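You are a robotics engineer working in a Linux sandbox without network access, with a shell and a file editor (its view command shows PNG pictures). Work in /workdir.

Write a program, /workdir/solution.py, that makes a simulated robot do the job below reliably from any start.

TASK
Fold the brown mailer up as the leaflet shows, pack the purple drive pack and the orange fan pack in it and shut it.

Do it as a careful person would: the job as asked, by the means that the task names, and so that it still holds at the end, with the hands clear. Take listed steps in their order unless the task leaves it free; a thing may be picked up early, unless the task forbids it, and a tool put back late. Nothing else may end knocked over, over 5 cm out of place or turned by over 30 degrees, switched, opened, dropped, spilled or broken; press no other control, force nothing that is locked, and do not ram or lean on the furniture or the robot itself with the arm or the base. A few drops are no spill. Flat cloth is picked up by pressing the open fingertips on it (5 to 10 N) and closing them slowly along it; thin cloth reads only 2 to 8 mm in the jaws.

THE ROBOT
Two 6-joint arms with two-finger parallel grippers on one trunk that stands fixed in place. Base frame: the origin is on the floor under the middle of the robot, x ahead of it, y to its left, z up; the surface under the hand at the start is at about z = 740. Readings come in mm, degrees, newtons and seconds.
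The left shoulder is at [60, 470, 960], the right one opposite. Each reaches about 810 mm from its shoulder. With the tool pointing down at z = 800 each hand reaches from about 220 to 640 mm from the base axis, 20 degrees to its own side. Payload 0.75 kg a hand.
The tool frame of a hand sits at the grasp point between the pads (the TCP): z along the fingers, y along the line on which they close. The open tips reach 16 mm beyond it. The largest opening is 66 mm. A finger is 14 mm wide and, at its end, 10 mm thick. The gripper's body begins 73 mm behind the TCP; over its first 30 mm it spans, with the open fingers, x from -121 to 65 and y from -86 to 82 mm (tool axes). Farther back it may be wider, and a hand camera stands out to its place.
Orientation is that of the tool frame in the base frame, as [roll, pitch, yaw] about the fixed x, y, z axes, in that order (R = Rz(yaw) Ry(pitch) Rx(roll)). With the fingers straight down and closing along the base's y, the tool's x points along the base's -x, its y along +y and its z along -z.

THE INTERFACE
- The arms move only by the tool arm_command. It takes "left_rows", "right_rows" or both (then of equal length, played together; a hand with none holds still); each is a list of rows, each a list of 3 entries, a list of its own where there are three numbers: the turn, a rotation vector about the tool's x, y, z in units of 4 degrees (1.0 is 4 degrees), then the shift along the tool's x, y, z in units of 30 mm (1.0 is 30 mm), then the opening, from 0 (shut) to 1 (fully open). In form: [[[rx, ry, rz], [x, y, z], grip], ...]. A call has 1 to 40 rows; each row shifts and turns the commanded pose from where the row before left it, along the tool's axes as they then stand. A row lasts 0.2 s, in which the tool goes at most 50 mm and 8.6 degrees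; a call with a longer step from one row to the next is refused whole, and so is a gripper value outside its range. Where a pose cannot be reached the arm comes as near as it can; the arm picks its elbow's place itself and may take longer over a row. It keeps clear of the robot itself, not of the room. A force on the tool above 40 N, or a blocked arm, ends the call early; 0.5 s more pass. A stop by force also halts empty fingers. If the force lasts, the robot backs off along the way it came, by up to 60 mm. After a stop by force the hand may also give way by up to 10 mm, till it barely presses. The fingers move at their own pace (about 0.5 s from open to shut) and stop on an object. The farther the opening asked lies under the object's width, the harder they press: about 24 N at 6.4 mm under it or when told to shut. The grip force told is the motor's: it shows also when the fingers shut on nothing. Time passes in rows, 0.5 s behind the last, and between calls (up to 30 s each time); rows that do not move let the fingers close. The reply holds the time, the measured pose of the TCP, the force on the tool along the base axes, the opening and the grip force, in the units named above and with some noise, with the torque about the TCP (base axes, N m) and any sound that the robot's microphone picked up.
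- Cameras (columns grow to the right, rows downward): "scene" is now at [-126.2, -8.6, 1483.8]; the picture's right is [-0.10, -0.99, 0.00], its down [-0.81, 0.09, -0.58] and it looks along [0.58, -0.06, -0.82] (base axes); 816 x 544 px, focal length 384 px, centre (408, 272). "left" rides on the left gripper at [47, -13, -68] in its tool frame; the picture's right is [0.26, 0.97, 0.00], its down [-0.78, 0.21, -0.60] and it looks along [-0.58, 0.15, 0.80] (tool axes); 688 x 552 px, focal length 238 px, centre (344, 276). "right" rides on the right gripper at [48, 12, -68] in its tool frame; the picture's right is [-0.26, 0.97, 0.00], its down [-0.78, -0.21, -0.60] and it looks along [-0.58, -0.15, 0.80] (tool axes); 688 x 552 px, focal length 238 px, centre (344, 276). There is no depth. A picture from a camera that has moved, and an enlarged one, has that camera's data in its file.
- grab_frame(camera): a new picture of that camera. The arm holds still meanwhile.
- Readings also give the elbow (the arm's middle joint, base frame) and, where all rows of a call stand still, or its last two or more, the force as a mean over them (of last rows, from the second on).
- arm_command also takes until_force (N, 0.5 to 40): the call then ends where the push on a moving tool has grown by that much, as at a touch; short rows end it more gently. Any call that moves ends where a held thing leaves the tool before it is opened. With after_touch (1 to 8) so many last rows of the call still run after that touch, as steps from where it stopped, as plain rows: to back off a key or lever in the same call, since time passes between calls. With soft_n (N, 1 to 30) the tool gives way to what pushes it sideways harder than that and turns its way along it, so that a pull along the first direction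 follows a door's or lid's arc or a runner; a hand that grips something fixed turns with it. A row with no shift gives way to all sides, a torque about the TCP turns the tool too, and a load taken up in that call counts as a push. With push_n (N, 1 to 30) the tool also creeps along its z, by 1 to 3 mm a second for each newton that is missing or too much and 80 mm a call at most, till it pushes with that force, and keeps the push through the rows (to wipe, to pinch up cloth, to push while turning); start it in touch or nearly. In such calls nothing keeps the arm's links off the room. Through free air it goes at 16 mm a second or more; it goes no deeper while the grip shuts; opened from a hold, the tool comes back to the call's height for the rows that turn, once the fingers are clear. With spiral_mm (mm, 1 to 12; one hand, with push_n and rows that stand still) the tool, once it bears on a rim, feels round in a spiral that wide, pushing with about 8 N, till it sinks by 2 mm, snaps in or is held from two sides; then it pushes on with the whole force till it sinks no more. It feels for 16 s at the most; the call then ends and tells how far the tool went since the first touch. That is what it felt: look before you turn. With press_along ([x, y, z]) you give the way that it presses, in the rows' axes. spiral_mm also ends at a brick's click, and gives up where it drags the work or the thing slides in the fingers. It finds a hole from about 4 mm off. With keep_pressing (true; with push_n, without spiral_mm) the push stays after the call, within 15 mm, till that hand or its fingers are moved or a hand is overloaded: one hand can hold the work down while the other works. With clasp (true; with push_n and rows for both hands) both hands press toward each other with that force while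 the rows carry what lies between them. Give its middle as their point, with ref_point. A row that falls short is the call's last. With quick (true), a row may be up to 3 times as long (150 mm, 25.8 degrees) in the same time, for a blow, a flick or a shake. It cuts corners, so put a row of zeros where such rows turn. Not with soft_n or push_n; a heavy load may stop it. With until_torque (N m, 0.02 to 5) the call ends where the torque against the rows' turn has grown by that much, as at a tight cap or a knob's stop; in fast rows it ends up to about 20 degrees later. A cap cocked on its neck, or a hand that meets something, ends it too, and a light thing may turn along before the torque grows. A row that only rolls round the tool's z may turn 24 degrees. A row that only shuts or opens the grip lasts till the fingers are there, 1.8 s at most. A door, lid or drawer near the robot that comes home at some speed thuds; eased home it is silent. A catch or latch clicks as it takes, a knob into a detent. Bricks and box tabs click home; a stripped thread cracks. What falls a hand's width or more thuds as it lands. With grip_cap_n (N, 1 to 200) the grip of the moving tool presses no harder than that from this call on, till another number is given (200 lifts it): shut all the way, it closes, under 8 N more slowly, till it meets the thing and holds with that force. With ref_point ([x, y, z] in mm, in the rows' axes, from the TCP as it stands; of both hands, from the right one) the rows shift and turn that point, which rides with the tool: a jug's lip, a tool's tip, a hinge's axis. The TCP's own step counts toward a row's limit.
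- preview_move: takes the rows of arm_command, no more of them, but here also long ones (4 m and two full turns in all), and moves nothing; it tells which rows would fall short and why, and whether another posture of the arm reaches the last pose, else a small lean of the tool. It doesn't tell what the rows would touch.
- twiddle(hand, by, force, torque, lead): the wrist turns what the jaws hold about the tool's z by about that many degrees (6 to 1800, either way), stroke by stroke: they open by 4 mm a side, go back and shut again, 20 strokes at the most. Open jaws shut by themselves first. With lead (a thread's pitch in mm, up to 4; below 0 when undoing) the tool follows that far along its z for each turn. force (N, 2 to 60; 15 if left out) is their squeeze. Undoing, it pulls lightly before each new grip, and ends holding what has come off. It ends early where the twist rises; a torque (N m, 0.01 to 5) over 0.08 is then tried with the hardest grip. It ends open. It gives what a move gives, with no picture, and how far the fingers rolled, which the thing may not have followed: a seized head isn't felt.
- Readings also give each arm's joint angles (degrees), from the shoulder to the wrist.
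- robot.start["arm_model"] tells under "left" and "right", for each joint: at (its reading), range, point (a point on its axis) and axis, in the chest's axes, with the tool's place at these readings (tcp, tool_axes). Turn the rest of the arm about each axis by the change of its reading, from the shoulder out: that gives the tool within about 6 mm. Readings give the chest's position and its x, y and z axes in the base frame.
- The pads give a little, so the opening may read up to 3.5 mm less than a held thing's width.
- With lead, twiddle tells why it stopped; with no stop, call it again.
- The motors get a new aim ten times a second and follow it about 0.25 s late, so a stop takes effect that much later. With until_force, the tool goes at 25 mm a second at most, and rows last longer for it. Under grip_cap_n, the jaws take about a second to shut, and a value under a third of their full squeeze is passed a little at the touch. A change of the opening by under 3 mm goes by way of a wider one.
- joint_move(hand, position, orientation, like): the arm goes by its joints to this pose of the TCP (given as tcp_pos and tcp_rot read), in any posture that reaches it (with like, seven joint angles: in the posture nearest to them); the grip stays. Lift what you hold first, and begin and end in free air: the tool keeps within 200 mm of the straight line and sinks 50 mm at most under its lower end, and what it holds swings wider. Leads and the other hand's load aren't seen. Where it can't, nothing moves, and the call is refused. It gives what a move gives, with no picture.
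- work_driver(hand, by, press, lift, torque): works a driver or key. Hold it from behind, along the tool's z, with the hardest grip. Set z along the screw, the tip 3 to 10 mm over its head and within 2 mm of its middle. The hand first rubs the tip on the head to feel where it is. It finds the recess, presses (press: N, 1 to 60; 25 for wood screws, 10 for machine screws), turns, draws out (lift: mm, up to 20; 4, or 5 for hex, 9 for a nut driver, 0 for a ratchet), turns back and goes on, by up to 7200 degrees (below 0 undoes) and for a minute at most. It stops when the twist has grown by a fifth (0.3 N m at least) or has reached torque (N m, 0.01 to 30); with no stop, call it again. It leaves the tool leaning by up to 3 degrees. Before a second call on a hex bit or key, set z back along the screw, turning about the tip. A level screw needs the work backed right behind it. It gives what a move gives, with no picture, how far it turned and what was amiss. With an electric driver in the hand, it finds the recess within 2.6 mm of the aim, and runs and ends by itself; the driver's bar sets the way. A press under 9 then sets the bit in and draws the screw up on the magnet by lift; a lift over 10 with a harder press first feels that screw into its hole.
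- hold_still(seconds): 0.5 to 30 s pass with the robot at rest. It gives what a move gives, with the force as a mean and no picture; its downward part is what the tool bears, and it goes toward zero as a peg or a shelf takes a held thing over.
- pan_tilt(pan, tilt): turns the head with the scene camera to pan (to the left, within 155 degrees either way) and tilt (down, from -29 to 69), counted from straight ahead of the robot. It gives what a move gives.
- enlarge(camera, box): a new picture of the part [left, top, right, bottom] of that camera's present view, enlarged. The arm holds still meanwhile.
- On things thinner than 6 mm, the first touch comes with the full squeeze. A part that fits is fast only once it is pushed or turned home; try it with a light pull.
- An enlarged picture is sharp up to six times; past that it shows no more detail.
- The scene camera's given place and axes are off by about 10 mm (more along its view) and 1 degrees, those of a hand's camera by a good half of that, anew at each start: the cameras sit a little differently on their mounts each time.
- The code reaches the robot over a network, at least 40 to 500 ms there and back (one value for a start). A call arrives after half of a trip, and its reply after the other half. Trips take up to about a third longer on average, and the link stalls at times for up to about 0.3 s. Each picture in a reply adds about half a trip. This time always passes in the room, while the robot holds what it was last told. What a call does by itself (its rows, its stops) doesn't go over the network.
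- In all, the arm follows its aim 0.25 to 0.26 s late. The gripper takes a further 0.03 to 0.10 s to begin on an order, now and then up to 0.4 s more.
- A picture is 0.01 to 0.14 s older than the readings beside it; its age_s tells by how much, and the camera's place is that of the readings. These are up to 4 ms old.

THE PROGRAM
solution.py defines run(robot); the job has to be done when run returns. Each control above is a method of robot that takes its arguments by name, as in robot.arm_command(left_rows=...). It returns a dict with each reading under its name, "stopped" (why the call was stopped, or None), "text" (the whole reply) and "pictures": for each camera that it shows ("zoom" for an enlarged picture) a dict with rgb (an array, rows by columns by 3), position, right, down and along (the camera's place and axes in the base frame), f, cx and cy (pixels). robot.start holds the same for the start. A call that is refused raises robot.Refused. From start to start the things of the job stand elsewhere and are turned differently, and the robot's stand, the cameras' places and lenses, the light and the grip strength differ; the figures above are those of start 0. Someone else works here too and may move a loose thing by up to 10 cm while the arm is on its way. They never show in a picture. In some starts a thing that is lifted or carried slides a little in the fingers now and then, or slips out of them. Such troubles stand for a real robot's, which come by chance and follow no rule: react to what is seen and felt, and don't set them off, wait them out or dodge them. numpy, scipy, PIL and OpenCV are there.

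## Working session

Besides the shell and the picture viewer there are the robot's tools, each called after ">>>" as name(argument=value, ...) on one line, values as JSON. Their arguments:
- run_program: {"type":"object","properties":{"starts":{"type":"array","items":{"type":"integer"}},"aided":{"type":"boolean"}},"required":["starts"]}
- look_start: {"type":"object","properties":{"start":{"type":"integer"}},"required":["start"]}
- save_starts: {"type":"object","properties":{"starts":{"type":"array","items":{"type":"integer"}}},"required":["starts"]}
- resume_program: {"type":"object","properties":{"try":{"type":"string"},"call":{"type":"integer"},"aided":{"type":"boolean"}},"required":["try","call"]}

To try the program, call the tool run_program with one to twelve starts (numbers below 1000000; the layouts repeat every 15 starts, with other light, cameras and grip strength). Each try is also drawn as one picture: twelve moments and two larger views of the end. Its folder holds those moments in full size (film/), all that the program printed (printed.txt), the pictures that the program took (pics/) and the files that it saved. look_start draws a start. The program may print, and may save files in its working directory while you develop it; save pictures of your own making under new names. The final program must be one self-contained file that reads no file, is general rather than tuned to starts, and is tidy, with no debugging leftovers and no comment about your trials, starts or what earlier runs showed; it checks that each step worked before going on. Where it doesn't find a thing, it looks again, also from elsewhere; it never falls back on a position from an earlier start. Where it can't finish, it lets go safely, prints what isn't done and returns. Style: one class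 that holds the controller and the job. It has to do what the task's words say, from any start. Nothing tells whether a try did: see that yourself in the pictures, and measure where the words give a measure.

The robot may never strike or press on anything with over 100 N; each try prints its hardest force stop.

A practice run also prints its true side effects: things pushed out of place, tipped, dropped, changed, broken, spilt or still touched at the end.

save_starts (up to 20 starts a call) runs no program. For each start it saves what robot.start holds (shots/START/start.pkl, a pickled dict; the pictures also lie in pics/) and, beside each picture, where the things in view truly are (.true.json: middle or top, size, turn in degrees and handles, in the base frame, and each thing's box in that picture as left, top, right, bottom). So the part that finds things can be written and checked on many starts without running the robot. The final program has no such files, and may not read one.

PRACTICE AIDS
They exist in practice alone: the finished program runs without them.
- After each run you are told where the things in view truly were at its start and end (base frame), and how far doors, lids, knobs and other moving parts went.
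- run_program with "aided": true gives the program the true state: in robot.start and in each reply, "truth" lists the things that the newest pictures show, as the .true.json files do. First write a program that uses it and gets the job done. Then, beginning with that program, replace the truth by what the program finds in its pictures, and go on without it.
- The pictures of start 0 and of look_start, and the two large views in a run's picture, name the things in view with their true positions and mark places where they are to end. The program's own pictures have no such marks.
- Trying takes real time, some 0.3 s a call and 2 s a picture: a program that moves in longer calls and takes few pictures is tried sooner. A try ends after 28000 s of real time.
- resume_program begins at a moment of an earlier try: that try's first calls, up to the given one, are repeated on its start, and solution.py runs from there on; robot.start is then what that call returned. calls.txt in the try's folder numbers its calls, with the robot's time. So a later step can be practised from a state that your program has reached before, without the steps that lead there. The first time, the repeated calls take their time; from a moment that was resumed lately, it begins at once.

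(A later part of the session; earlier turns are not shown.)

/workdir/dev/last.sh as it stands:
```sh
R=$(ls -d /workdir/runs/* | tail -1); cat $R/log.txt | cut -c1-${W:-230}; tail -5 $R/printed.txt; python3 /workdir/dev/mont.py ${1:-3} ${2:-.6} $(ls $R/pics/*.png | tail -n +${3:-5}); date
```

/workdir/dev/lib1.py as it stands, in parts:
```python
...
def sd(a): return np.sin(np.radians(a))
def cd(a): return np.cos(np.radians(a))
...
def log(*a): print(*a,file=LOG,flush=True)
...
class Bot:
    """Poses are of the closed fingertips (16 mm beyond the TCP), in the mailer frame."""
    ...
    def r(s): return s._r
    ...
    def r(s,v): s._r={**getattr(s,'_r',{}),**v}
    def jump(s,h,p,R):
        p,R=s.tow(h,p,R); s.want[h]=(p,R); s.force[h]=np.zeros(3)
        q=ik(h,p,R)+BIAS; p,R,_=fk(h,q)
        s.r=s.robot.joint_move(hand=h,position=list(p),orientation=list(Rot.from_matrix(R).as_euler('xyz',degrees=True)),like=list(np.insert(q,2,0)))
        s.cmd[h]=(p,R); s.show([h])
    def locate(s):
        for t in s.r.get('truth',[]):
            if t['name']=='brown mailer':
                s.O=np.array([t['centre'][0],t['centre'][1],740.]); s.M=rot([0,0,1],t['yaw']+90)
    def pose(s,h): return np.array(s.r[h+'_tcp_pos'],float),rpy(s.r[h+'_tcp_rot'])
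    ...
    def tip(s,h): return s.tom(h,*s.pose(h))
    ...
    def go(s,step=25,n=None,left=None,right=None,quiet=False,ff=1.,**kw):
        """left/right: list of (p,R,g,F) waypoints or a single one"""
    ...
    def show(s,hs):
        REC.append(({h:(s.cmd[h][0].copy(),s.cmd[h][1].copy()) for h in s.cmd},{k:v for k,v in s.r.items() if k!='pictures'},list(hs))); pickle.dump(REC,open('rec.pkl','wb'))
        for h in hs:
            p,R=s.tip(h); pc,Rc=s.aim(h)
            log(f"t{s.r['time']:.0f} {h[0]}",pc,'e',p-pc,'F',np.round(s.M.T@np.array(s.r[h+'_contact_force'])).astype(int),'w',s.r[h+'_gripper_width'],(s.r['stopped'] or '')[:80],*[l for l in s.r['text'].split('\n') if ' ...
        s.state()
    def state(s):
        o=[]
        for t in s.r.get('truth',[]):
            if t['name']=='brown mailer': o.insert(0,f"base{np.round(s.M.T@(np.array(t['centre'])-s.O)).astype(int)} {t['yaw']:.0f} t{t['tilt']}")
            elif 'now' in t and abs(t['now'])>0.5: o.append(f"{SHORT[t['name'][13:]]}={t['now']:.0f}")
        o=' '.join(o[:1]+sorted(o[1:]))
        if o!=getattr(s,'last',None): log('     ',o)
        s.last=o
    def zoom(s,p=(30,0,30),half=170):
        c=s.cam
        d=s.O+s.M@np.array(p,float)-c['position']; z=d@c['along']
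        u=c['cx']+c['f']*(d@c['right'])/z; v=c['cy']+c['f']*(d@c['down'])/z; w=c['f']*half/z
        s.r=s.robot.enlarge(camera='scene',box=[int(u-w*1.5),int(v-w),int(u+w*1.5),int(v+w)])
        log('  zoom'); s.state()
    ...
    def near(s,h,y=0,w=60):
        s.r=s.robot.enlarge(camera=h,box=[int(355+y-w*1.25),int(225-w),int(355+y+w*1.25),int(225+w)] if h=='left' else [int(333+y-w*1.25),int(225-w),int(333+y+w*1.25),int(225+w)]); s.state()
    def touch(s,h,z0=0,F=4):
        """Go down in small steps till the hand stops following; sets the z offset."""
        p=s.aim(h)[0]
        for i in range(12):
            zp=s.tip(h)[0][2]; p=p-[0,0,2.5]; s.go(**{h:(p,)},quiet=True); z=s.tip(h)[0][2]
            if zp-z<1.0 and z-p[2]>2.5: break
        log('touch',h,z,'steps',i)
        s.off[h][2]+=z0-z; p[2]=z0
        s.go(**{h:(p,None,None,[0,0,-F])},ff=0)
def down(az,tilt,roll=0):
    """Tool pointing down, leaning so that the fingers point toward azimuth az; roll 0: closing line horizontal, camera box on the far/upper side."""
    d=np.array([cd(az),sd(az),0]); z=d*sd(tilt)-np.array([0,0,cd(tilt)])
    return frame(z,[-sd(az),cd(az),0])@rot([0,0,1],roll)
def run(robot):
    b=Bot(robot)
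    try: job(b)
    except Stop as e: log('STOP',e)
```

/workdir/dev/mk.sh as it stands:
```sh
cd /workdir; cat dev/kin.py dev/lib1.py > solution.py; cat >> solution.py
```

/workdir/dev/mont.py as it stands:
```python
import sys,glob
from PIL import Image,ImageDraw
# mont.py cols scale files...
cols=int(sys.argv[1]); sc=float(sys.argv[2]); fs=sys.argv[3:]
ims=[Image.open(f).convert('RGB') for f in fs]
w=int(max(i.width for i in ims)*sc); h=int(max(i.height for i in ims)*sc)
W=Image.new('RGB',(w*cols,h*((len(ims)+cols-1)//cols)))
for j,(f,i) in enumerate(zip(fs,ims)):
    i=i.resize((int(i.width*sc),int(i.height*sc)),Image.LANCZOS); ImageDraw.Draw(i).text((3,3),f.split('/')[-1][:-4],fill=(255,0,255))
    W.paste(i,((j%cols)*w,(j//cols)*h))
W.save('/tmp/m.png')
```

```bash
bash /workdir/dev/last.sh 4 .45
```

```text
t3 l [-120.   50.  120.] e [ 3.5 -1.   8.5] F [ 0 -1  1] w 65.9 
      base[0 0 1] -96 t0
t5 r [ 10. -70. 120.] e [-0.3  2.8  9.9] F [0 0 2] w 65.7 
t6 l [-120.   50.  120.] e [-0.6  1.6 -1.5] F [ 0  1 -1] w 0.0 
t6 r [ 10. -70. 120.] e [-0.6 -1.4 -0.9] F [-2 -2 -1] w 0.1 
t8 l [-117.   50.   15.] e [ 0.2  1.3 -1.2] F [ 1 -1 -1] w 0.0 
t8 r [ 10. -70.  15.] e [ 0.3 -1.4 -0.8] F [0 0 0] w 0.1 
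touch right 1.8999704626673972 steps 6
t18 r [ 10. -70.   2.] e [ 0.8  1.2 -0. ] F [ 4  5 12] w 0.1 
      base[1 0 1] -96 t0
touch left 3.158572382169609 steps 5
t26 l [-117.   50.    0.] e [ 1.  -0.4 -0. ] F [-1  0  2] w 0.0 
      base[0 0 1] -96 t0
  zoom
t28 l [-109.   50.    0.] e [-3.5 -1.3  0.1] F [-8  1  7] w 0.0 
      base[ 1 -1  1] -97 t0
  zoom
t33 l [-99.4  50.   36. ] e [ 3.   4.1 -4.8] F [ 0  0 -1] w 0.0 
t35 l [-86.3  50.   42.6] e [-0.   1.  -0.7] F [ 1 -1 -1] w 0.0 
  zoom
t36 l [-79.  50.  39.] e [ 0.9  0.7 -1. ] F [ 2 -2  0] w 0.0 
t38 l [-103.7   50.    15.4] e [ 0.2  0.5 -1. ] F [ 0  0 -1] w 0.0 
t47 l [-56.5  50.   45. ] e [-0.2  0.1  0.1] F [ 1 -1  1] w 0.0 
t49 l [-90.4  50.   34.5] e [-1.6  2.  -4.2] F [ 0  2 -1] w 0.0 
      base[ 1 -2  1] -97 t0
t58 l [-41.1  50.   42.3] e [ 0.3  0.9 -0.7] F [ 2 -1  0] w 0.0 
t59 l [-76.9  50.   42.3] e [-1.9  1.2 -5.5] F [ 1 -1 -1] w 0.0 
t68 l [-27.5  50.   34.5] e [-0.3  1.4 -0.5] F [-1  2  0] w 0.0 
t70 l [-61.5  50.   45. ] e [-1.7  1.3 -5.9] F [ 1 -2 -1] w 0.0 
      base[ 0 -2  1] -97 t0
t78 l [-17.5  50.   22.5] e [ 1.2  1.8 -1.4] F [ 3 -2  0] w 0.0 
t80 l [-46.1  50.   42.3] e [-1.5  1.8 -6.7] F [ 2 -2 -1] w 0.0 
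  zoom
t118 l [-60.  50. 130.] e [ 0.6  0.4 -5.1] F [ 3 -4  0] w 0.0 
t121 l [ 25. 235. 130.] e [ 0.8  1.6 -2.5] F [ 1  1 -1] w 0.0 
t123 l [ 25. 226.  15.] e [2.2 0.8 0.4] F [-2  1  0] w 0.0 
      base[0 0 1] -97 t0
touch left -1.77666372343026 steps 7
t134 l [ 25. 226.  -0.] e [0.6 0.3 0.1] F [-2  0  4] w 0.0 
t136 l [ 25. 218.  -0.] e [1.2 1.5 0.1] F [0 6 7] w 0.0 
t142 l [ 26.2 204.1  57.6] e [-0.2 -2.4 -5.6] F [ 2 -1  0] w 0.0 
      base[0 0 1] -97 t0 Li=14 Lo=11 Lt=19
t144 l [ 25. 180.  50.] e [4.1 2.7 5. ] F [-3  4  7] w 0.0 
      base[0 0 1] -97 t0 Li=24 Lt=45
  zoom
t146 l [ 25. 150.  40.] e [ 3.1  2.1 -0.3] F [0 1 0] w 0.0 
      base[0 0 1] -97 t0 Li=68 Lt=43
t148 l [ 25. 125.  40.] e [ 1.1  1.8 -2.4] F [2 0 0] w 0.0 
      base[0 0 1] -97 t0 Li=94 Lo=9 Lt=45
t150 l [ 25. 105.  40.] e [ 1.   1.9 -1.3] F [-2  1  0] w 0.0 
      base[0 0 1] -97 t0 Li=105 Lo=3 Lt=42
t152 l [25. 90. 40.] e [ 0.3  1.3 -1.9] F [-3  1  0] w 0.0 
      base[0 0 1] -97 t0 Li=54 Lt=22
  zoom
t154 l [ 25. 170.  40.] e [-0.7  1.  -5.5] F [ 0  0 -1] w 0.0 
      base[0 0 1] -97 t0 Li=34 Lt=15
      base[0 0 1] -97 t0 Li=35 Lt=15
  zoom
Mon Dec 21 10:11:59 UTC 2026
```

View /tmp/m.png

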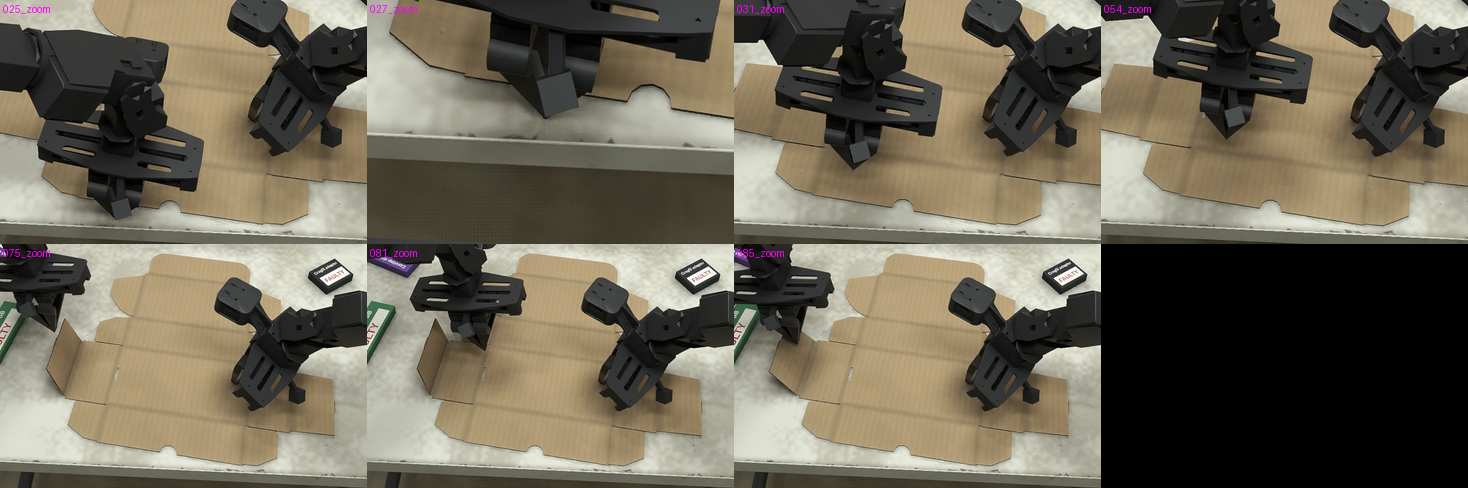

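```bash
cd /workdir; bash dev/mk.sh <<'E'
def job(b):
    Rr=down(70,30); Rl=down(0,-5,0)
    b.jump('left',[-120,50,120],Rl); b.jump('right',[10,-60,120],Rr)
    b.go(left=(None,None,0),right=(None,None,0))
    b.go(right=([10,-60,15],),left=([-114,40,15],)); b.touch('right',2,15); b.touch('left',0,5); b.zoom((0,0,30),130)
    b.go(right=([0,-60,2],None,None,[-9,0,-15]),step=2)
    b.go(right=(None,None,None,[-3,0,-20]),ff=0)
    p=b.tip('left')[0]; b.zoom((-100,50,0),60)
    def arc(a,r=56): return np.array([p[0]+56-r*cd(a),40,r*sd(a)])
    b.go(left=[(arc(a),None,None,[6*cd(a),0,-3*sd(a)]) for a in(10,20)],step=3)
    b.go(left=[(arc(a),None,None,[5*cd(a),0,-3*sd(a)]) for a in(30,40)],step=3)
    b.go(left=(arc(55,52),None,None,[0,0,0]),step=3); b.zoom((0,0,30),130)
    for a,t in ((60,0),(90,0),(90,20),(110,0),(130,0),(150,0),(165,0),(165,20)):
        b.go(left=[(arc(x,45),) for x in (max(a/2,45),a*.75,a)],step=5)
        if t: b.r=b.robot.hold_still(seconds=t); b.state()
        b.go(left=[(arc(x,45),) for x in (a*.75,a*.5,a*.3)],step=10)
        b.r=b.robot.hold_still(seconds=5); b.state()
    b.zoom((0,0,30),130)
    b.r=b.robot.hold_still(seconds=30); b.state()
E
```

```text
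(no output)
```

>>> run_program(starts=[10], aided=true)

```text
start 10: the program ran to its end; ended at 207 s after 55 calls; force stops 0; side effects: return box is still touched; picture: runs/014_start10/film.png
truly, at the start (base frame, mm): brown mailer middle [392.0, 6.0, 741.0], turned -96.0 degrees; purple drive pack middle [620.0, 278.0, 748.0], turned 66.0 degrees; brown mailer inside top [396.0, 6.0, 742.0], turned -96.0 degrees; orange fan pack middle [399.0, -386.0, 748.0], turned 79.0 degrees; brown mailer right front ear middle [306.0, -100.0, 741.0], turned to -0.0 degrees (shut 90.0, open 0.0); brown mailer right wall top middle [376.0, -147.0, 741.0], turned to -0.0 degrees (shut 90.0, open 0.0); brown mailer right inner wall middle [373.0, -177.0, 741.0], turned to -0.0 degrees (shut 90.0, open 0.0); brown mailer right outer wall middle [379.0, -117.0, 741.0], turned to -0.0 degrees (shut 90.0, open 0.0); brown mailer right back ear middle [455.0, -115.0, 741.0], turned to 0.0 degrees (shut 90.0, open 0.0); brown mailer front wall middle [316.0, 14.0, 741.0], turned to 0.0 degrees (shut 90.0, open 0.0); brown mailer back wall middle [468.0, -2.0, 741.0], turned to -0.0 degrees (shut 90.0, open 0.0); brown mailer right lid wing middle [533.0, -117.0, 741.0], turned to 0.0 degrees (shut 90.0, open 0.0); brown mailer lid middle [543.0, -10.0, 741.0], turned to -0.0 degrees (shut 90.0, open 0.0); brown mailer left front ear middle [330.0, 128.0, 741.0], turned to -0.0 degrees (shut 90.0, open 0.0); brown mailer left outer wall middle [405.0, 130.0, 741.0], turned to -0.0 degrees (shut 90.0, open 0.0); black adapter pack middle [603.0, -237.0, 748.0], turned -55.0 degrees
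truly, at the end (base frame, mm): brown mailer middle [389.0, 4.0, 741.0], turned -97.0 degrees; purple drive pack middle [620.0, 278.0, 748.0], turned 66.0 degrees; orange fan pack middle [399.0, -386.0, 748.0], turned 79.0 degrees; brown mailer right outer wall middle [374.0, -119.0, 741.0], turned to 0.0 degrees (shut 90.0, open 0.0); brown mailer front wall middle [314.0, 13.0, 741.0], turned to 0.5 degrees (shut 90.0, open 0.0); brown mailer right back ear middle [449.0, -119.0, 741.0], turned to 0.1 degrees (shut 90.0, open 0.0); brown mailer right wall top middle [370.0, -149.0, 741.0], turned to -0.0 degrees (shut 90.0, open 0.0); brown mailer left front ear middle [329.0, 127.0, 741.0], turned to 0.0 degrees (shut 90.0, open 0.0); brown mailer right front ear middle [301.0, -100.0, 741.0], turned to 0.0 degrees (shut 90.0, open 0.0); brown mailer back wall middle [465.0, -6.0, 741.0], turned to 0.0 degrees (shut 90.0, open 0.0); brown mailer right inner wall middle [367.0, -179.0, 741.0], turned to -0.0 degrees (shut 90.0, open 0.0); brown mailer left outer wall middle [405.0, 127.0, 741.0], turned to 0.2 degrees (shut 90.0, open 0.0); brown mailer left wall top middle [408.0, 157.0, 741.0], turned to -0.1 degrees (shut 90.0, open 0.0); brown mailer right lid wing middle [528.0, -122.0, 741.0], turned to 0.0 degrees (shut 90.0, open 0.0); brown mailer lid middle [540.0, -15.0, 741.0], turned to -0.0 degrees (shut 90.0, open 0.0); brown mailer left inner wall middle [412.0, 186.0, 741.0], turned to -0.0 degrees (shut 90.0, open 0.0)
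truly, parts that move: brown mailer right front ear turns from 90 (shut) to 0 (open) degrees: -0 at the start, -0 to -0 on the way, 0 at the end; brown mailer right wall top turns from 90 (shut) to 0 (open) degrees: -0 at the start, -0 to -0 on the way, -0 at the end; brown mailer right inner wall turns from 90 (shut) to 0 (open) degrees: -0 at the start, -0 to -0 on the way, -0 at the end; brown mailer right outer wall turns from 90 (shut) to 0 (open) degrees: -0 at the start, -0 to 0.1 on the way, 0 at the end; brown mailer right back ear turns from 90 (shut) to 0 (open) degrees: 0 at the start, 0 to 0.1 on the way, 0.1 at the end; brown mailer front wall turns from 90 (shut) to 0 (open) degrees: 0 at the start, 0 to 0.6 on the way, 0.5 at the end; brown mailer back wall turns from 90 (shut) to 0 (open) degrees: -0 at the start, -0 to -0 on the way, 0 at the end; brown mailer right lid wing turns from 90 (shut) to 0 (open) degrees: 0 at the start, 0 to 0 on the way, 0 at the end
```

```bash
bash /workdir/dev/last.sh 4 .45 | tail -n +12
```

```text
t26 l [-114.   40.    0.] e [ 0.9 -1.2 -0.3] F [ 1 -1  3] w 0.0 
      base[ 0 -2  1] -96 t0
  zoom
t28 r [ -0. -60.   2.] e [ 0.5 -4.2 -0.3] F [ 6 -4 16] w 0.0 
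      base[-2 -3  1] -97 t0
t29 r [ -0. -60.   2.] e [ 0.5 -4.4 -0.4] F [ 5 -1 21] w 0.0 
  zoom
t32 l [-110.6   40.    19.2] e [ 7.6  2.1 -3.2] F [ 1 -2  0] w 0.0 
      base[-2 -3  1] -97 t0 F=1
t34 l [-100.9   40.    36. ] e [ 5.   3.1 -3.1] F [ 1 -1  0] w 0.0 
t36 l [-87.8  40.   42.6] e [ 0.1  0.2 -0.6] F [1 0 0] w 0.0 
  zoom
t39 l [-80.5  40.   39. ] e [ 0.7 -0.7 -0.6] F [ 2 -2  0] w 0.0 
t41 l [-100.8   40.    13.9] e [-1.1  0.3 -0.7] F [-1  1  0] w 0.0 
t50 l [-58.  40.  45.] e [ 0.7  0.2 -0.8] F [ 3 -2  0] w 0.0 
t53 l [-98.1  40.   20.4] e [-0.9  0.8 -1.7] F [ 1 -1  0] w 0.0 
t61 l [-58.  40.  45.] e [0.2 0.1 0.1] F [ 1 -1  1] w 0.0 
t84 l [-98.1  40.   20.4] e [-1.2  1.4 -3.2] F [-1 -1 -1] w 0.0 
      base[-3 -3  1] -97 t0
t94 l [-42.6  40.   42.3] e [-0.2  0.5 -1.1] F [-2  1  0] w 0.0 
      base[-3 -2  1] -97 t0
t96 l [-95.7  40.   24.5] e [-1.6  1.7 -4.3] F [-1  1 -1] w 0.0 
t107 l [-29.1  40.   34.5] e [-0.7  0.2  2.2] F [-4  4  2] w 0.0 
t109 l [-93.   40.   28.3] e [-1.7  1.6 -4.1] F [ 3 -3 -1] w 0.0 
t120 l [-19.   40.   22.5] e [-3.3 -3.6  7.4] F [-11   8   6] w 0.0 
      base[-3 -3  1] -97 t0
t122 l [-89.8  40.   31.8] e [-1.6  2.9 -4.5] F [-2  1 -1] w 0.0 
t133 l [-14.5  40.   11.6] e [-1.2  1.2 -4. ] F [ 0 -1 -3] w 0.0 
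      base[-2 -3  1] -97 t0
t136 l [-87.2  40.   34.2] e [-1.6  2.  -4.9] F [ 2 -2 -1] w 0.0 
t147 l [-14.5  40.   11.6] e [-1.1  1.5 -4.2] F [-1  1 -1] w 0.0 
t171 l [-87.2  40.   34.2] e [-0.9  1.9 -4.9] F [ 1 -1 -1] w 0.0 
      base[-2 -2  1] -97 t0
  zoom
      base[-3 -2  1] -97 t0
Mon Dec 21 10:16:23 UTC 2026
```

```bash
bash /workdir/dev/last.sh 2 .7 | head -12
```

```text
t3 l [-120.   50.  120.] e [ 3.4 -1.1  8.8] F [ 0 -1  1] w 65.9 
      base[0 0 1] -96 t0
t5 r [ 10. -60. 120.] e [-0.2  2.6  9.3] F [0 0 2] w 65.7 
t6 l [-120.   50.  120.] e [-1.5  0.7 -1. ] F [0 1 0] w 0.0 
t6 r [ 10. -60. 120.] e [-0.7 -0.9 -1.2] F [-1 -1 -1] w 0.0 
t8 l [-114.   40.   15.] e [ 0.5 -1.6  0.6] F [-1 -1  0] w 0.0 
t8 r [ 10. -60.  15.] e [-0.7 -1.3 -1.6] F [-1 -1 -1] w 0.0 
touch right 1.9856922307122884 steps 6
t18 r [ 10. -60.   2.] e [-0.6  0.5 -0.2] F [ 2  5 12] w 0.0 
      base[ 0 -1  1] -96 t0
touch left 5.2586937834222445 steps 4
t26 l [-114.   40.    0.] e [ 0.9 -1.2 -0.3] F [ 1 -1  3] w 0.0 
```

View /tmp/m.png

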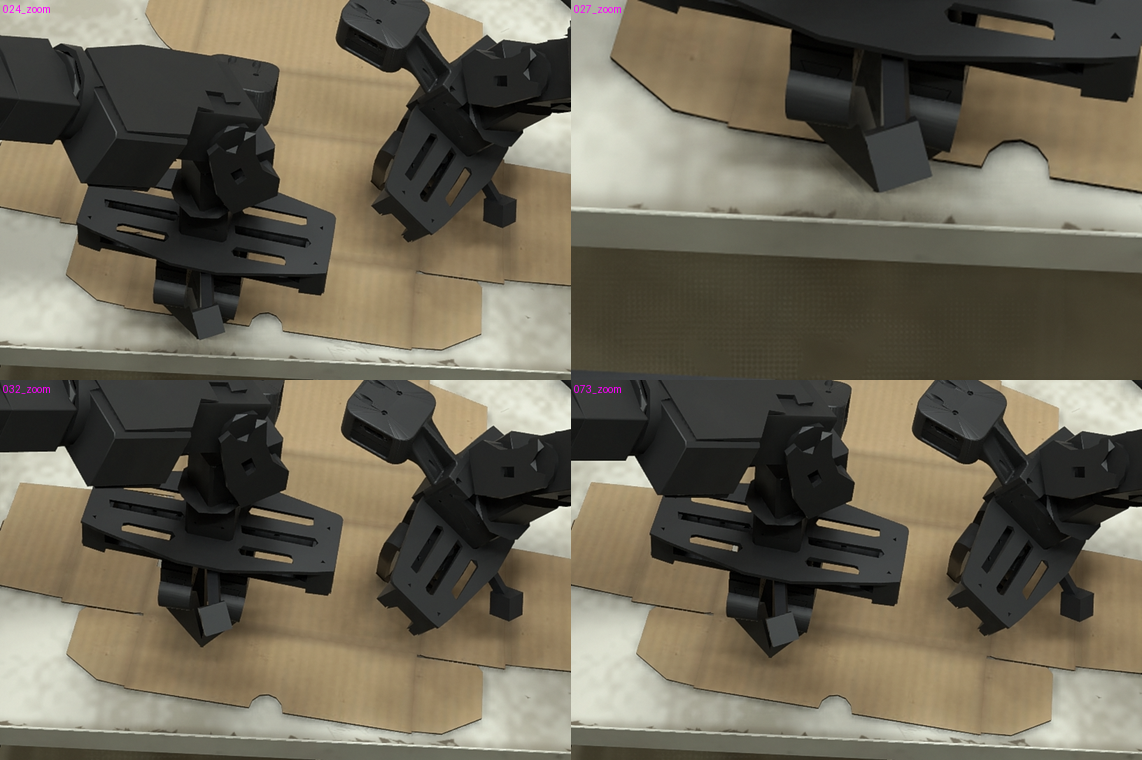

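```bash
cd /workdir; bash dev/mk.sh <<'E'
def job(b):
    Rr=down(70,30)
    b.jump('left',[-120,50,120],down(0,-5,0)); b.jump('right',[10,-60,120],Rr)
    b.go(left=(None,None,0),right=(None,None,0))
    b.go(right=([10,-60,15],)); b.touch('right',2,15); b.zoom((0,0,30),130)
    V=[('x face',down(0,-5,0),0,7),('corner',down(0,-10,-35),0,11),('y face',down(0,-5,-90),0,10),('pad',down(0,5,-90),1,-33)]
    for name,Rl,g,lead in V:
        log('==',name)
        b.want['right']=b.pose('right'); b.go(right=(b.tip('right')[0]+[12,0,0],None,None,[8,0,-15]),step=2); b.locate()
        b.go(left=([-108-lead,45,60],Rl,g,[0,0,0]))
        b.go(left=([-108-lead,45,12],)); b.touch('left',0,7)
        b.go(right=(b.tip('right')[0]-[18,0,0],None,None,[-9,0,-15]),step=2)
        b.go(right=(None,None,None,[-5,0,-20]),ff=0)
        p=b.tip('left')[0]; b.near('left',y=0 if g==0 else 90)
        def arc(a,r=56): return np.array([p[0]+56-r*cd(a),45,r*sd(a)])
        for a in (7,14,21):
            b.go(left=(arc(a),None,None,[8*cd(a),0,-3*sd(a)]),step=2)
        b.zoom((0,0,30),130)
        b.go(left=(arc(21)+[-20,0,5],None,None,[0,0,0]))
E
```

```text
(no output)
```

>>> run_program(starts=[10], aided=true)

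```text
start 10: the program ran to its end; ended at 97 s after 69 calls; force stops 1, the hardest at 40 N; side effects: return box is still touched; picture: runs/015_start10/film.png
truly, at the start (base frame, mm): brown mailer middle [392.0, 6.0, 741.0], turned -96.0 degrees; purple drive pack middle [620.0, 278.0, 748.0], turned 66.0 degrees; brown mailer inside top [396.0, 6.0, 742.0], turned -96.0 degrees; orange fan pack middle [399.0, -386.0, 748.0], turned 79.0 degrees; brown mailer right front ear middle [306.0, -100.0, 741.0], turned to -0.0 degrees (shut 90.0, open 0.0); brown mailer right wall top middle [376.0, -147.0, 741.0], turned to -0.0 degrees (shut 90.0, open 0.0); brown mailer right inner wall middle [373.0, -177.0, 741.0], turned to -0.0 degrees (shut 90.0, open 0.0); brown mailer right outer wall middle [379.0, -117.0, 741.0], turned to -0.0 degrees (shut 90.0, open 0.0); brown mailer right back ear middle [455.0, -115.0, 741.0], turned to 0.0 degrees (shut 90.0, open 0.0); brown mailer front wall middle [316.0, 14.0, 741.0], turned to 0.0 degrees (shut 90.0, open 0.0); brown mailer back wall middle [468.0, -2.0, 741.0], turned to -0.0 degrees (shut 90.0, open 0.0); brown mailer right lid wing middle [533.0, -117.0, 741.0], turned to 0.0 degrees (shut 90.0, open 0.0); brown mailer lid middle [543.0, -10.0, 741.0], turned to -0.0 degrees (shut 90.0, open 0.0); brown mailer left front ear middle [330.0, 128.0, 741.0], turned to -0.0 degrees (shut 90.0, open 0.0); brown mailer left outer wall middle [405.0, 130.0, 741.0], turned to -0.0 degrees (shut 90.0, open 0.0); black adapter pack middle [603.0, -237.0, 748.0], turned -55.0 degrees
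truly, at the end (base frame, mm): brown mailer middle [411.0, -4.0, 741.0], turned -106.0 degrees; purple drive pack middle [620.0, 278.0, 748.0], turned 66.0 degrees; brown mailer inside top [415.0, -5.0, 742.0], turned -106.0 degrees; orange fan pack middle [399.0, -386.0, 748.0], turned 79.0 degrees; brown mailer right outer wall middle [377.0, -123.0, 741.0], turned to 0.0 degrees (shut 90.0, open 0.0); brown mailer right front ear middle [308.0, -93.0, 741.0], turned to 0.3 degrees (shut 90.0, open 0.0); brown mailer front wall middle [338.0, 17.0, 741.0], turned to 0.2 degrees (shut 90.0, open 0.0); brown mailer right wall top middle [369.0, -152.0, 741.0], turned to -0.0 degrees (shut 90.0, open 0.0); brown mailer right back ear middle [452.0, -134.0, 741.0], turned to 0.1 degrees (shut 90.0, open 0.0); brown mailer left front ear middle [370.0, 127.0, 741.0], turned to 0.6 degrees (shut 90.0, open 0.0); brown mailer right inner wall middle [361.0, -181.0, 741.0], turned to -0.0 degrees (shut 90.0, open 0.0); brown mailer back wall middle [485.0, -24.0, 741.0], turned to 0.0 degrees (shut 90.0, open 0.0); brown mailer left outer wall middle [445.0, 116.0, 741.0], turned to 0.1 degrees (shut 90.0, open 0.0); brown mailer right lid wing middle [529.0, -149.0, 741.0], turned to 0.1 degrees (shut 90.0, open 0.0); brown mailer left wall top middle [453.0, 145.0, 741.0], turned to -0.1 degrees (shut 90.0, open 0.0); brown mailer lid middle [557.0, -45.0, 741.0], turned to -0.0 degrees (shut 90.0, open 0.0)
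truly, parts that move: brown mailer right front ear turns from 90 (shut) to 0 (open) degrees: -0 at the start, -0 to 0.3 on the way, 0.3 at the end; brown mailer right wall top turns from 90 (shut) to 0 (open) degrees: -0 at the start, -0 to -0 on the way, -0 at the end; brown mailer right inner wall turns from 90 (shut) to 0 (open) degrees: -0 at the start, -0 to -0 on the way, -0 at the end; brown mailer right outer wall turns from 90 (shut) to 0 (open) degrees: -0 at the start, -0 to 0.1 on the way, 0 at the end; brown mailer right back ear turns from 90 (shut) to 0 (open) degrees: 0 at the start, 0 to 0.1 on the way, 0.1 at the end; brown mailer front wall turns from 90 (shut) to 0 (open) degrees: 0 at the start, 0 to 14 on the way, 0.2 at the end; brown mailer back wall turns from 90 (shut) to 0 (open) degrees: -0 at the start, -0 to 0.1 on the way, 0 at the end; brown mailer right lid wing turns from 90 (shut) to 0 (open) degrees: 0 at the start, 0 to 0.1 on the way, 0.1 at the end
```

```bash
bash /workdir/dev/last.sh 4 .45 6| tail -n +9
```

```text
      base[0 1 1] -96 t0
  zoom
== x face
t20 r [ 22.8 -59.2   1.9] e [-3.   1.6 -0.4] F [-6  3 15] w 0.0 
      base[9 2 1] -96 t0
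t22 l [-115.   45.   60.] e [ 0.4 -1.1  0.3] F [ 0 -1  0] w 0.0 
      base[0 0 1] -96 t0
t23 l [-115.   45.   12.] e [-1.3  0.9 -1.4] F [-2  3  0] w 0.0 
touch left 3.0538260983539653 steps 4
t31 l [-115.   45.    0.] e [ 0.6 -0.7  0. ] F [1 0 6] w 0.0 
      base[1 0 1] -96 t0
t34 r [ -5.9 -60.    1.6] e [ 3.8 -6.2  0.3] F [ 7 -2 16] w 0.0 
      base[-5 -4  1] -101 t0
t35 r [ -5.9 -60.    1.6] e [ 3.7 -6.1  0.2] F [ 6 -2 20] w 0.0 
t37 l [-114.1   45.     6.8] e [10.7  1.3  0.9] F [0 0 0] w 0.0 
      base[-4 -3  1] -101 t0
t39 l [-112.8   45.    13.5] e [ 8.6  1.8 -2.3] F [ 2 -3 -1] w 0.0 
t40 l [-110.8   45.    20.1] e [ 9.   1.6 -1.6] F [ 2 -2 -2] w 0.0 
      base[-5 -4  1] -101 t0
  zoom
t42 l [-130.8   45.    25.1] e [-1.5  1.2 -4.6] F [ 0  1 -1] w 0.0 
== corner
t44 r [  9.6 -66.    1.8] e [-2.6  1.3 -0.2] F [-5  2 14] w 0.0 
      base[ 5 -1  1] -101 t0
t46 l [-119.   45.   60.] e [-0.  -0.  -2.9] F [1 0 0] w 0.0 
      base[ 1 -1  1] -101 t0
t48 l [-119.   45.   12.] e [ 0.1  0.5 -2.1] F [-1  2  0] w 0.0 
touch left 1.5866505636374777 steps 5
t56 l [-119.   45.    0.] e [ 1.2 -0.3 -0.1] F [ 2 -3  9] w 0.0 
t59 r [ -9.5 -63.2   1.9] e [ 2.2 -6.4  0. ] F [ 7 -2 15] w 0.0 
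      base[-3 -6  1] -102 t0
t60 r [ -9.5 -63.2   1.9] e [ 2.3 -6.4 -0.1] F [ 3 -5 24] w 0.0 
t62 l [-117.5   45.     6.8] e [ 1.6  2.1 -4.1] F [-4  1 -1] w 0.0 
      base[-2 -5  1] -103 t0 F=3
t64 l [-116.2   45.    13.5] e [ 0.3  2.3 -6.3] F [-7  2 -2] w 0.0 
      base[-2 -5  1] -103 t0 F=7
t66 l [-114.2   45.    20.1] e [ 0.8  3.4 -8. ] F [-4  1 -1] w 0.0 
      base[-1 -5  1] -103 t0 F=12
  zoom
t67 l [-134.2   45.    25.1] e [-0.7  0.6 -4.2] F [ 0  0 -1] w 0.0 
      base[-1 -5  1] -103 t0
== y face
t70 r [  5.1 -69.2   1.8] e [-3.   1.4 -0. ] F [-5  1 14] w 0.0 
      base[ 8 -3  1] -103 t0
t73 l [-118.   45.   60.] e [ 1.   1.2 -2.5] F [ 2 -2 -1] w 0.0 
      base[0 0 1] -103 t0
t74 l [-118.   45.   12.] e [-1.   0.5 -1.6] F [-1  3  0] w 0.0 
touch left -1.4843624099835324 steps 6
t84 l [-118.   45.    0.] e [ 0.6 -0.7  0. ] F [-1  0  5] w 0.0 
      base[ 1 -1  1] -103 t0
t87 r [-20.3 -65.5   1.6] e [ 4.  -5.9  0.2] F [ 7 -2 16] w 0.0 
      base[-4 -6  1] -104 t0 Lfe=1
t88 r [-20.3 -65.5   1.6] e [ 4.1 -5.9  0. ] F [ 5 -3 23] w 0.0 
t90 l [-117.2   45.     6.8] e [ 1.7  2.2 -4.3] F [-5  3  0] w 0.0 
      base[-3 -6  1] -105 t0 F=3 Lfe=1
t92 l [-116.    45.    13.5] e [ 1.   2.3 -6.2] F [-4  1 -2] w 0.0 
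      base[-2 -6  1] -105 t0 F=8 Lfe=1
t94 l [-113.9   45.    20.1] e [ 1.5  2.6 -7. ] F [-3  1 -1] w 0.0 
      base[-2 -6  1] -105 t0 F=14 Lfe=1
  zoom
t95 l [-133.9   45.    25.1] e [-0.2  1.3 -4. ] F [-1  0 -1] w 0.0 
      base[-2 -6  1] -106 t0 Lfe=1
== pad
t97 r [ -4.2 -71.2   1.6] e [-9.9  0.2  0.5] F [0 1 2] w 0.0 stopped in row 6 (right hand): the force on the tool passed its limit at 40 N (t
      base[-1 -4  1] -106 t0 Lfe=1
STOP stopped in row 6 (right hand): the force on the tool passed its limit at 40 N (the readings are from after the stop); the commanded pose is now the measured one
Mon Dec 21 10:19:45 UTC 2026
```

View /tmp/m.png

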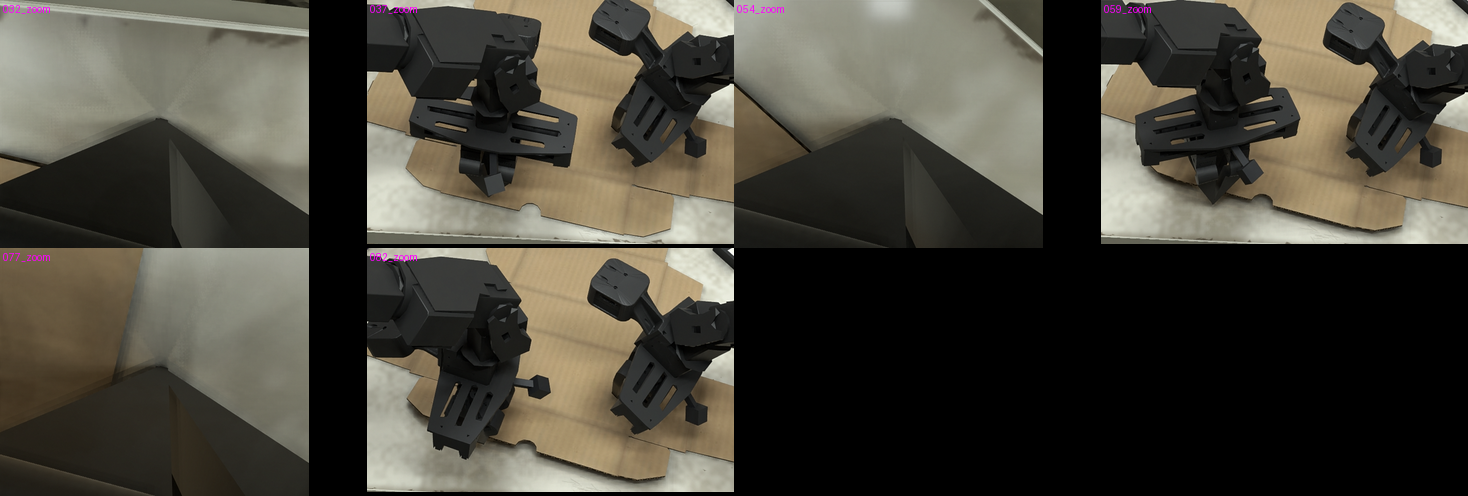

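```bash
cd /workdir
python3 - <<'E'
s=open('dev/lib1.py').read()
s=s.replace("""def run(robot):
    b=Bot(robot)
""","""class Counted:
    def __init__(s,robot): s._r=robot; s.start=robot.start; s.Refused=robot.Refused; s.n=0
    def __getattr__(s,k):
        def f(**kw): s.n+=1; return getattr(s._r,k)(**kw)
        return f
CK={}
def run(robot):
    robot=Counted(robot)
    if 'RESUME' in globals():
        import base64
        b=Bot.__new__(Bot); b.__dict__.update(pickle.loads(base64.b64decode(RESUME))); b.robot=robot; robot.n=b.ncall; b.r=robot.start
    else: b=Bot(robot)
""")
s=s.replace("    def state(s):\n","""    def state(s):
        import copy
        s.ncall=s.robot.n; d={k:v for k,v in s.__dict__.items() if k not in('robot','_r')}; d['cam']={k:v for k,v in s.cam.items() if k!='rgb'}; d['_r']={k:v for k,v in s.r.items() if k not in('pictures','arm_model','truth','text')}
        CK[s.ncall]=copy.deepcopy(d); pickle.dump(CK,open('ck.pkl','wb'))
""")
s=s.replace("""log(f"t{s.r['time']:.0f} {h[0]}",""","""log(f"#{s.robot.n} {h[0]}",""")
s=s.replace("    def touch(","    def wait(s,t): s.r=s.robot.hold_still(seconds=t); s.state()\n    def touch(")
open('dev/lib1.py','w').write(s)
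E
cat > dev/mk.sh <<'E'
cd /workdir; cat dev/kin.py dev/lib1.py > solution.py; cat >> solution.py
if [ -n "$1" ]; then python3 -c "
import pickle,base64
print('RESUME=',repr(base64.b64encode(pickle.dumps(pickle.load(open('runs/$1/ck.pkl','rb'))[$2])).decode()))" >> solution.py; fi
E
bash dev/mk.sh <<'E'
def job(b):
    Rr=down(90,35); Rl=down(0,-6,-90); V=10
    b.jump('left',[-120,V,120],Rl); b.jump('right',[25,-50,120],Rr)
    b.go(left=(None,None,0),right=(None,None,0))
    V=25
    b.go(right=([25,-25,15],)); b.touch('right',2,15); b.zoom((0,0,30),130)
    b.go(left=([-118,V,12],)); b.touch('left',0,7)
    b.go(right=(b.tip('right')[0]-[14,0,0],None,None,[-7,0,-15]),step=2)
    b.go(right=(None,None,None,[-4,0,-20]),ff=0)
    p=b.tip('left')[0]
    def arc(a,r=56): return np.array([p[0]+56-r*cd(a),V,r*sd(a)])
    b.go(left=[(arc(a),None,None,[7*cd(a),0,-3*sd(a)+2]) for a in(7,14,21)],step=3)
    b.go(left=[(arc(a),None,None,[5*cd(a),0,0]) for a in(30,40,50)],step=3)
    b.go(left=(arc(60,50),None,None,[0,0,0]),step=3); b.zoom((0,0,30),130)
    for a,t in ((60,0),(90,0),(90,20),(110,0),(130,0),(150,0),(150,20)):
        log('==',a,t)
        b.go(left=[(arc(x,45),) for x in (max(a/2,45),a*.75,a)],step=5)
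        if t: b.wait(t)
        b.go(left=[(arc(x,45),) for x in (a*.75,a*.5,a*.3)],step=10)
        b.wait(5)
    b.zoom((0,0,30),130)
    b.wait(30)
E
```

```text
(no output)
```

>>> run_program(starts=[10], aided=true)

```text
start 10: the program ran to its end; ended at 196 s after 52 calls; force stops 0; side effects: return box is still touched; picture: runs/016_start10/film.png
truly, at the start (base frame, mm): brown mailer middle [392.0, 6.0, 741.0], turned -96.0 degrees; purple drive pack middle [620.0, 278.0, 748.0], turned 66.0 degrees; brown mailer inside top [396.0, 6.0, 742.0], turned -96.0 degrees; orange fan pack middle [399.0, -386.0, 748.0], turned 79.0 degrees; brown mailer right front ear middle [306.0, -100.0, 741.0], turned to -0.0 degrees (shut 90.0, open 0.0); brown mailer right wall top middle [376.0, -147.0, 741.0], turned to -0.0 degrees (shut 90.0, open 0.0); brown mailer right inner wall middle [373.0, -177.0, 741.0], turned to -0.0 degrees (shut 90.0, open 0.0); brown mailer right outer wall middle [379.0, -117.0, 741.0], turned to -0.0 degrees (shut 90.0, open 0.0); brown mailer right back ear middle [455.0, -115.0, 741.0], turned to 0.0 degrees (shut 90.0, open 0.0); brown mailer front wall middle [316.0, 14.0, 741.0], turned to 0.0 degrees (shut 90.0, open 0.0); brown mailer back wall middle [468.0, -2.0, 741.0], turned to -0.0 degrees (shut 90.0, open 0.0); brown mailer right lid wing middle [533.0, -117.0, 741.0], turned to 0.0 degrees (shut 90.0, open 0.0); brown mailer lid middle [543.0, -10.0, 741.0], turned to -0.0 degrees (shut 90.0, open 0.0); brown mailer left front ear middle [330.0, 128.0, 741.0], turned to -0.0 degrees (shut 90.0, open 0.0); brown mailer left outer wall middle [405.0, 130.0, 741.0], turned to -0.0 degrees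 (shut 90.0, open 0.0); black adapter pack middle [603.0, -237.0, 748.0], turned -55.0 degrees
truly, at the end (base frame, mm): brown mailer middle [390.0, 4.0, 741.0], turned -97.0 degrees; purple drive pack middle [620.0, 278.0, 748.0], turned 66.0 degrees; brown mailer inside top [394.0, 3.0, 742.0], turned -97.0 degrees; orange fan pack middle [399.0, -386.0, 748.0], turned 79.0 degrees; brown mailer front wall middle [341.0, 10.0, 769.0], turned to 86.8 degrees (shut 90.0, open 0.0); brown mailer back wall middle [466.0, -6.0, 741.0], turned to 0.1 degrees (shut 90.0, open 0.0); brown mailer right outer wall middle [375.0, -119.0, 741.0], turned to 0.1 degrees (shut 90.0, open 0.0); brown mailer right back ear middle [450.0, -119.0, 741.0], turned to 0.1 degrees (shut 90.0, open 0.0); brown mailer left front ear middle [353.0, 123.0, 767.0], turned to -5.8 degrees (shut 90.0, open 0.0); brown mailer right front ear middle [325.0, -103.0, 767.0], turned to -5.8 degrees (shut 90.0, open 0.0); brown mailer right wall top middle [371.0, -149.0, 741.0], turned to -0.1 degrees (shut 90.0, open 0.0); brown mailer lid middle [541.0, -15.0, 741.0], turned to -0.2 degrees (shut 90.0, open 0.0); brown mailer left outer wall middle [406.0, 127.0, 741.0], turned to 0.0 degrees (shut 90.0, open 0.0); brown mailer right inner wall middle [368.0, -179.0, 741.0], turned to -0.0 degrees (shut 90.0, open 0.0); brown mailer right lid wing middle [529.0, -123.0, 741.0], turned to -0.0 degrees (shut 90.0, open 0.0); brown mailer left wall top middle [409.0, 157.0, 741.0], turned to -0.0 degrees (shut 90.0, open 0.0)
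truly, parts that move: brown mailer right front ear turns from 90 (shut) to 0 (open) degrees: -0 at the start, -17.3 to -0 on the way, -5.8 at the end; brown mailer right wall top turns from 90 (shut) to 0 (open) degrees: -0 at the start, -0.1 to -0 on the way, -0.1 at the end; brown mailer right inner wall turns from 90 (shut) to 0 (open) degrees: -0 at the start, -0 to -0 on the way, -0 at the end; brown mailer right outer wall turns from 90 (shut) to 0 (open) degrees: -0 at the start, -0 to 0.7 on the way, 0.1 at the end; brown mailer right back ear turns from 90 (shut) to 0 (open) degrees: 0 at the start, 0 to 0.1 on the way, 0.1 at the end; brown mailer front wall turns from 90 (shut) to 0 (open) degrees: 0 at the start, 0 to 145.4 on the way, 86.8 at the end; brown mailer back wall turns from 90 (shut) to 0 (open) degrees: -0 at the start, -0 to 0.1 on the way, 0.1 at the end; brown mailer right lid wing turns from 90 (shut) to 0 (open) degrees: 0 at the start, 0 to 0 on the way, -0 at the end
```

```bash
bash /workdir/dev/last.sh 4 .45 5| tail -n +9
```

```text
      base[1 0 1] -96 t0
  zoom
#15 l [-118.   25.   12.] e [-0.3  0.9 -1.6] F [ 0 -1 -1] w 0.0 
touch left 3.584754926125242 steps 4
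#21 l [-118.   25.    0.] e [ 0.  -0.2  0. ] F [0 0 7] w 0.0 
      base[0 0 1] -96 t0
#22 r [ 11.3 -25.1   1.9] e [ 3.  -5.1  0.1] F [ 6 -1 14] w 0.1 
      base[-3 -2  1] -96 t0
#23 r [ 11.3 -25.1   1.9] e [ 3.  -5.2 -0.1] F [ 6  0 21] w 0.1 
#24 l [-114.3   25.    20.1] e [-1.2  0.3 -5.2] F [-6 -1 -1] w 0.0 
      base[-3 -2  1] -96 t0 F=16
#25 l [-98.   25.   42.9] e [-3.   0.1 -2.6] F [-5  0  1] w 0.0 
      base[-3 -2  1] -96 t0 F=46
#26 l [-87.   25.   43.3] e [-6.4 -0.5  2.5] F [-9  7  6] w 0.0 
      base[-3 -2  1] -96 t0 F=56
  zoom
== 60 0
#28 l [-84.5  25.   39. ] e [-5.8 -3.3  3.6] F [-4  1  6] w 0.0 
      base[-3 -2  1] -96 t0 F=60
#29 l [-104.8   25.    13.9] e [-7.6 -3.4  0.9] F [-8  2  3] w 0.0 
      base[-3 -2  1] -96 t0 F=26
      base[-2 -2  1] -96 t0 F=26
== 90 0
#31 l [-62.  25.  45.] e [-10.1  -3.4   0.2] F [-10   5   2] w 0.0 
      base[-2 -2  1] -96 t0 F=81
#32 l [-102.1   25.    20.4] e [-3.8 -0.5 -0.8] F [-4  2  2] w 0.0 
      base[-2 -2  1] -96 t0 F=40
      base[-2 -2  1] -96 t0 F=41
== 90 20
#34 l [-62.  25.  45.] e [-7.6 -0.2 -3.1] F [-9  5  0] w 0.0 
      base[-2 -2  1] -96 t0 F=84
#36 l [-102.1   25.    20.4] e [-1.4  0.5 -2.2] F [ 1 -2  0] w 0.0 
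      base[-2 -2  1] -96 t0 F=49
== 110 0
#38 l [-46.6  25.   42.3] e [-11.8  -3.4  -0.8] F [-13   8   3] w 0.0 
      base[ 0 -4  1] -97 t0 F=94 Ro=1
#39 l [-99.7  25.   24.5] e [-1.5  1.8 -5.5] F [ 0 -1 -1] w 0.0 
      base[ 0 -4  1] -97 t0 F=51 Ro=1
== 130 0
#41 l [-33.1  25.   34.5] e [-2.   0.6  0.3] F [-5  5  3] w 0.0 
      base[ 0 -3  1] -97 t0 F=126 Ro=1
#42 l [-97.   25.   28.3] e [-1.7  2.6 -4. ] F [-1  2  0] w 0.0 
      base[-1 -3  1] -97 t0 F=65 Ro=1
== 150 0
#44 l [-23.   25.   22.5] e [-2.8  1.5  3. ] F [-3  4  4] w 0.0 
      base[-1 -3  1] -97 t0 F=144 Lfe=-12 Rfe=-12
#45 l [-93.8  25.   31.8] e [-2.3  2.9 -3.9] F [-1  2  0] w 0.0 
      base[-1 -3  1] -97 t0 F=75 Lfe=-1 Rfe=-1
== 150 20
#47 l [-23.   25.   22.5] e [-3.4  1.7  2.6] F [-4  4  5] w 0.0 
      base[-1 -3  1] -97 t0 F=145 Lfe=-12 Rfe=-12
      base[-1 -3  1] -97 t0 F=145 Lfe=-17 Rfe=-17
#49 l [-93.8  25.   31.8] e [-0.9  2.9 -4.3] F [-1  1 -1] w 0.0 
      base[-1 -3  1] -97 t0 F=87 Lfe=-6 Rfe=-6
  zoom
      base[-2 -2  1] -97 t0 F=87 Lfe=-6 Rfe=-6
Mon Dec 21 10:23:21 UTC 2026
```

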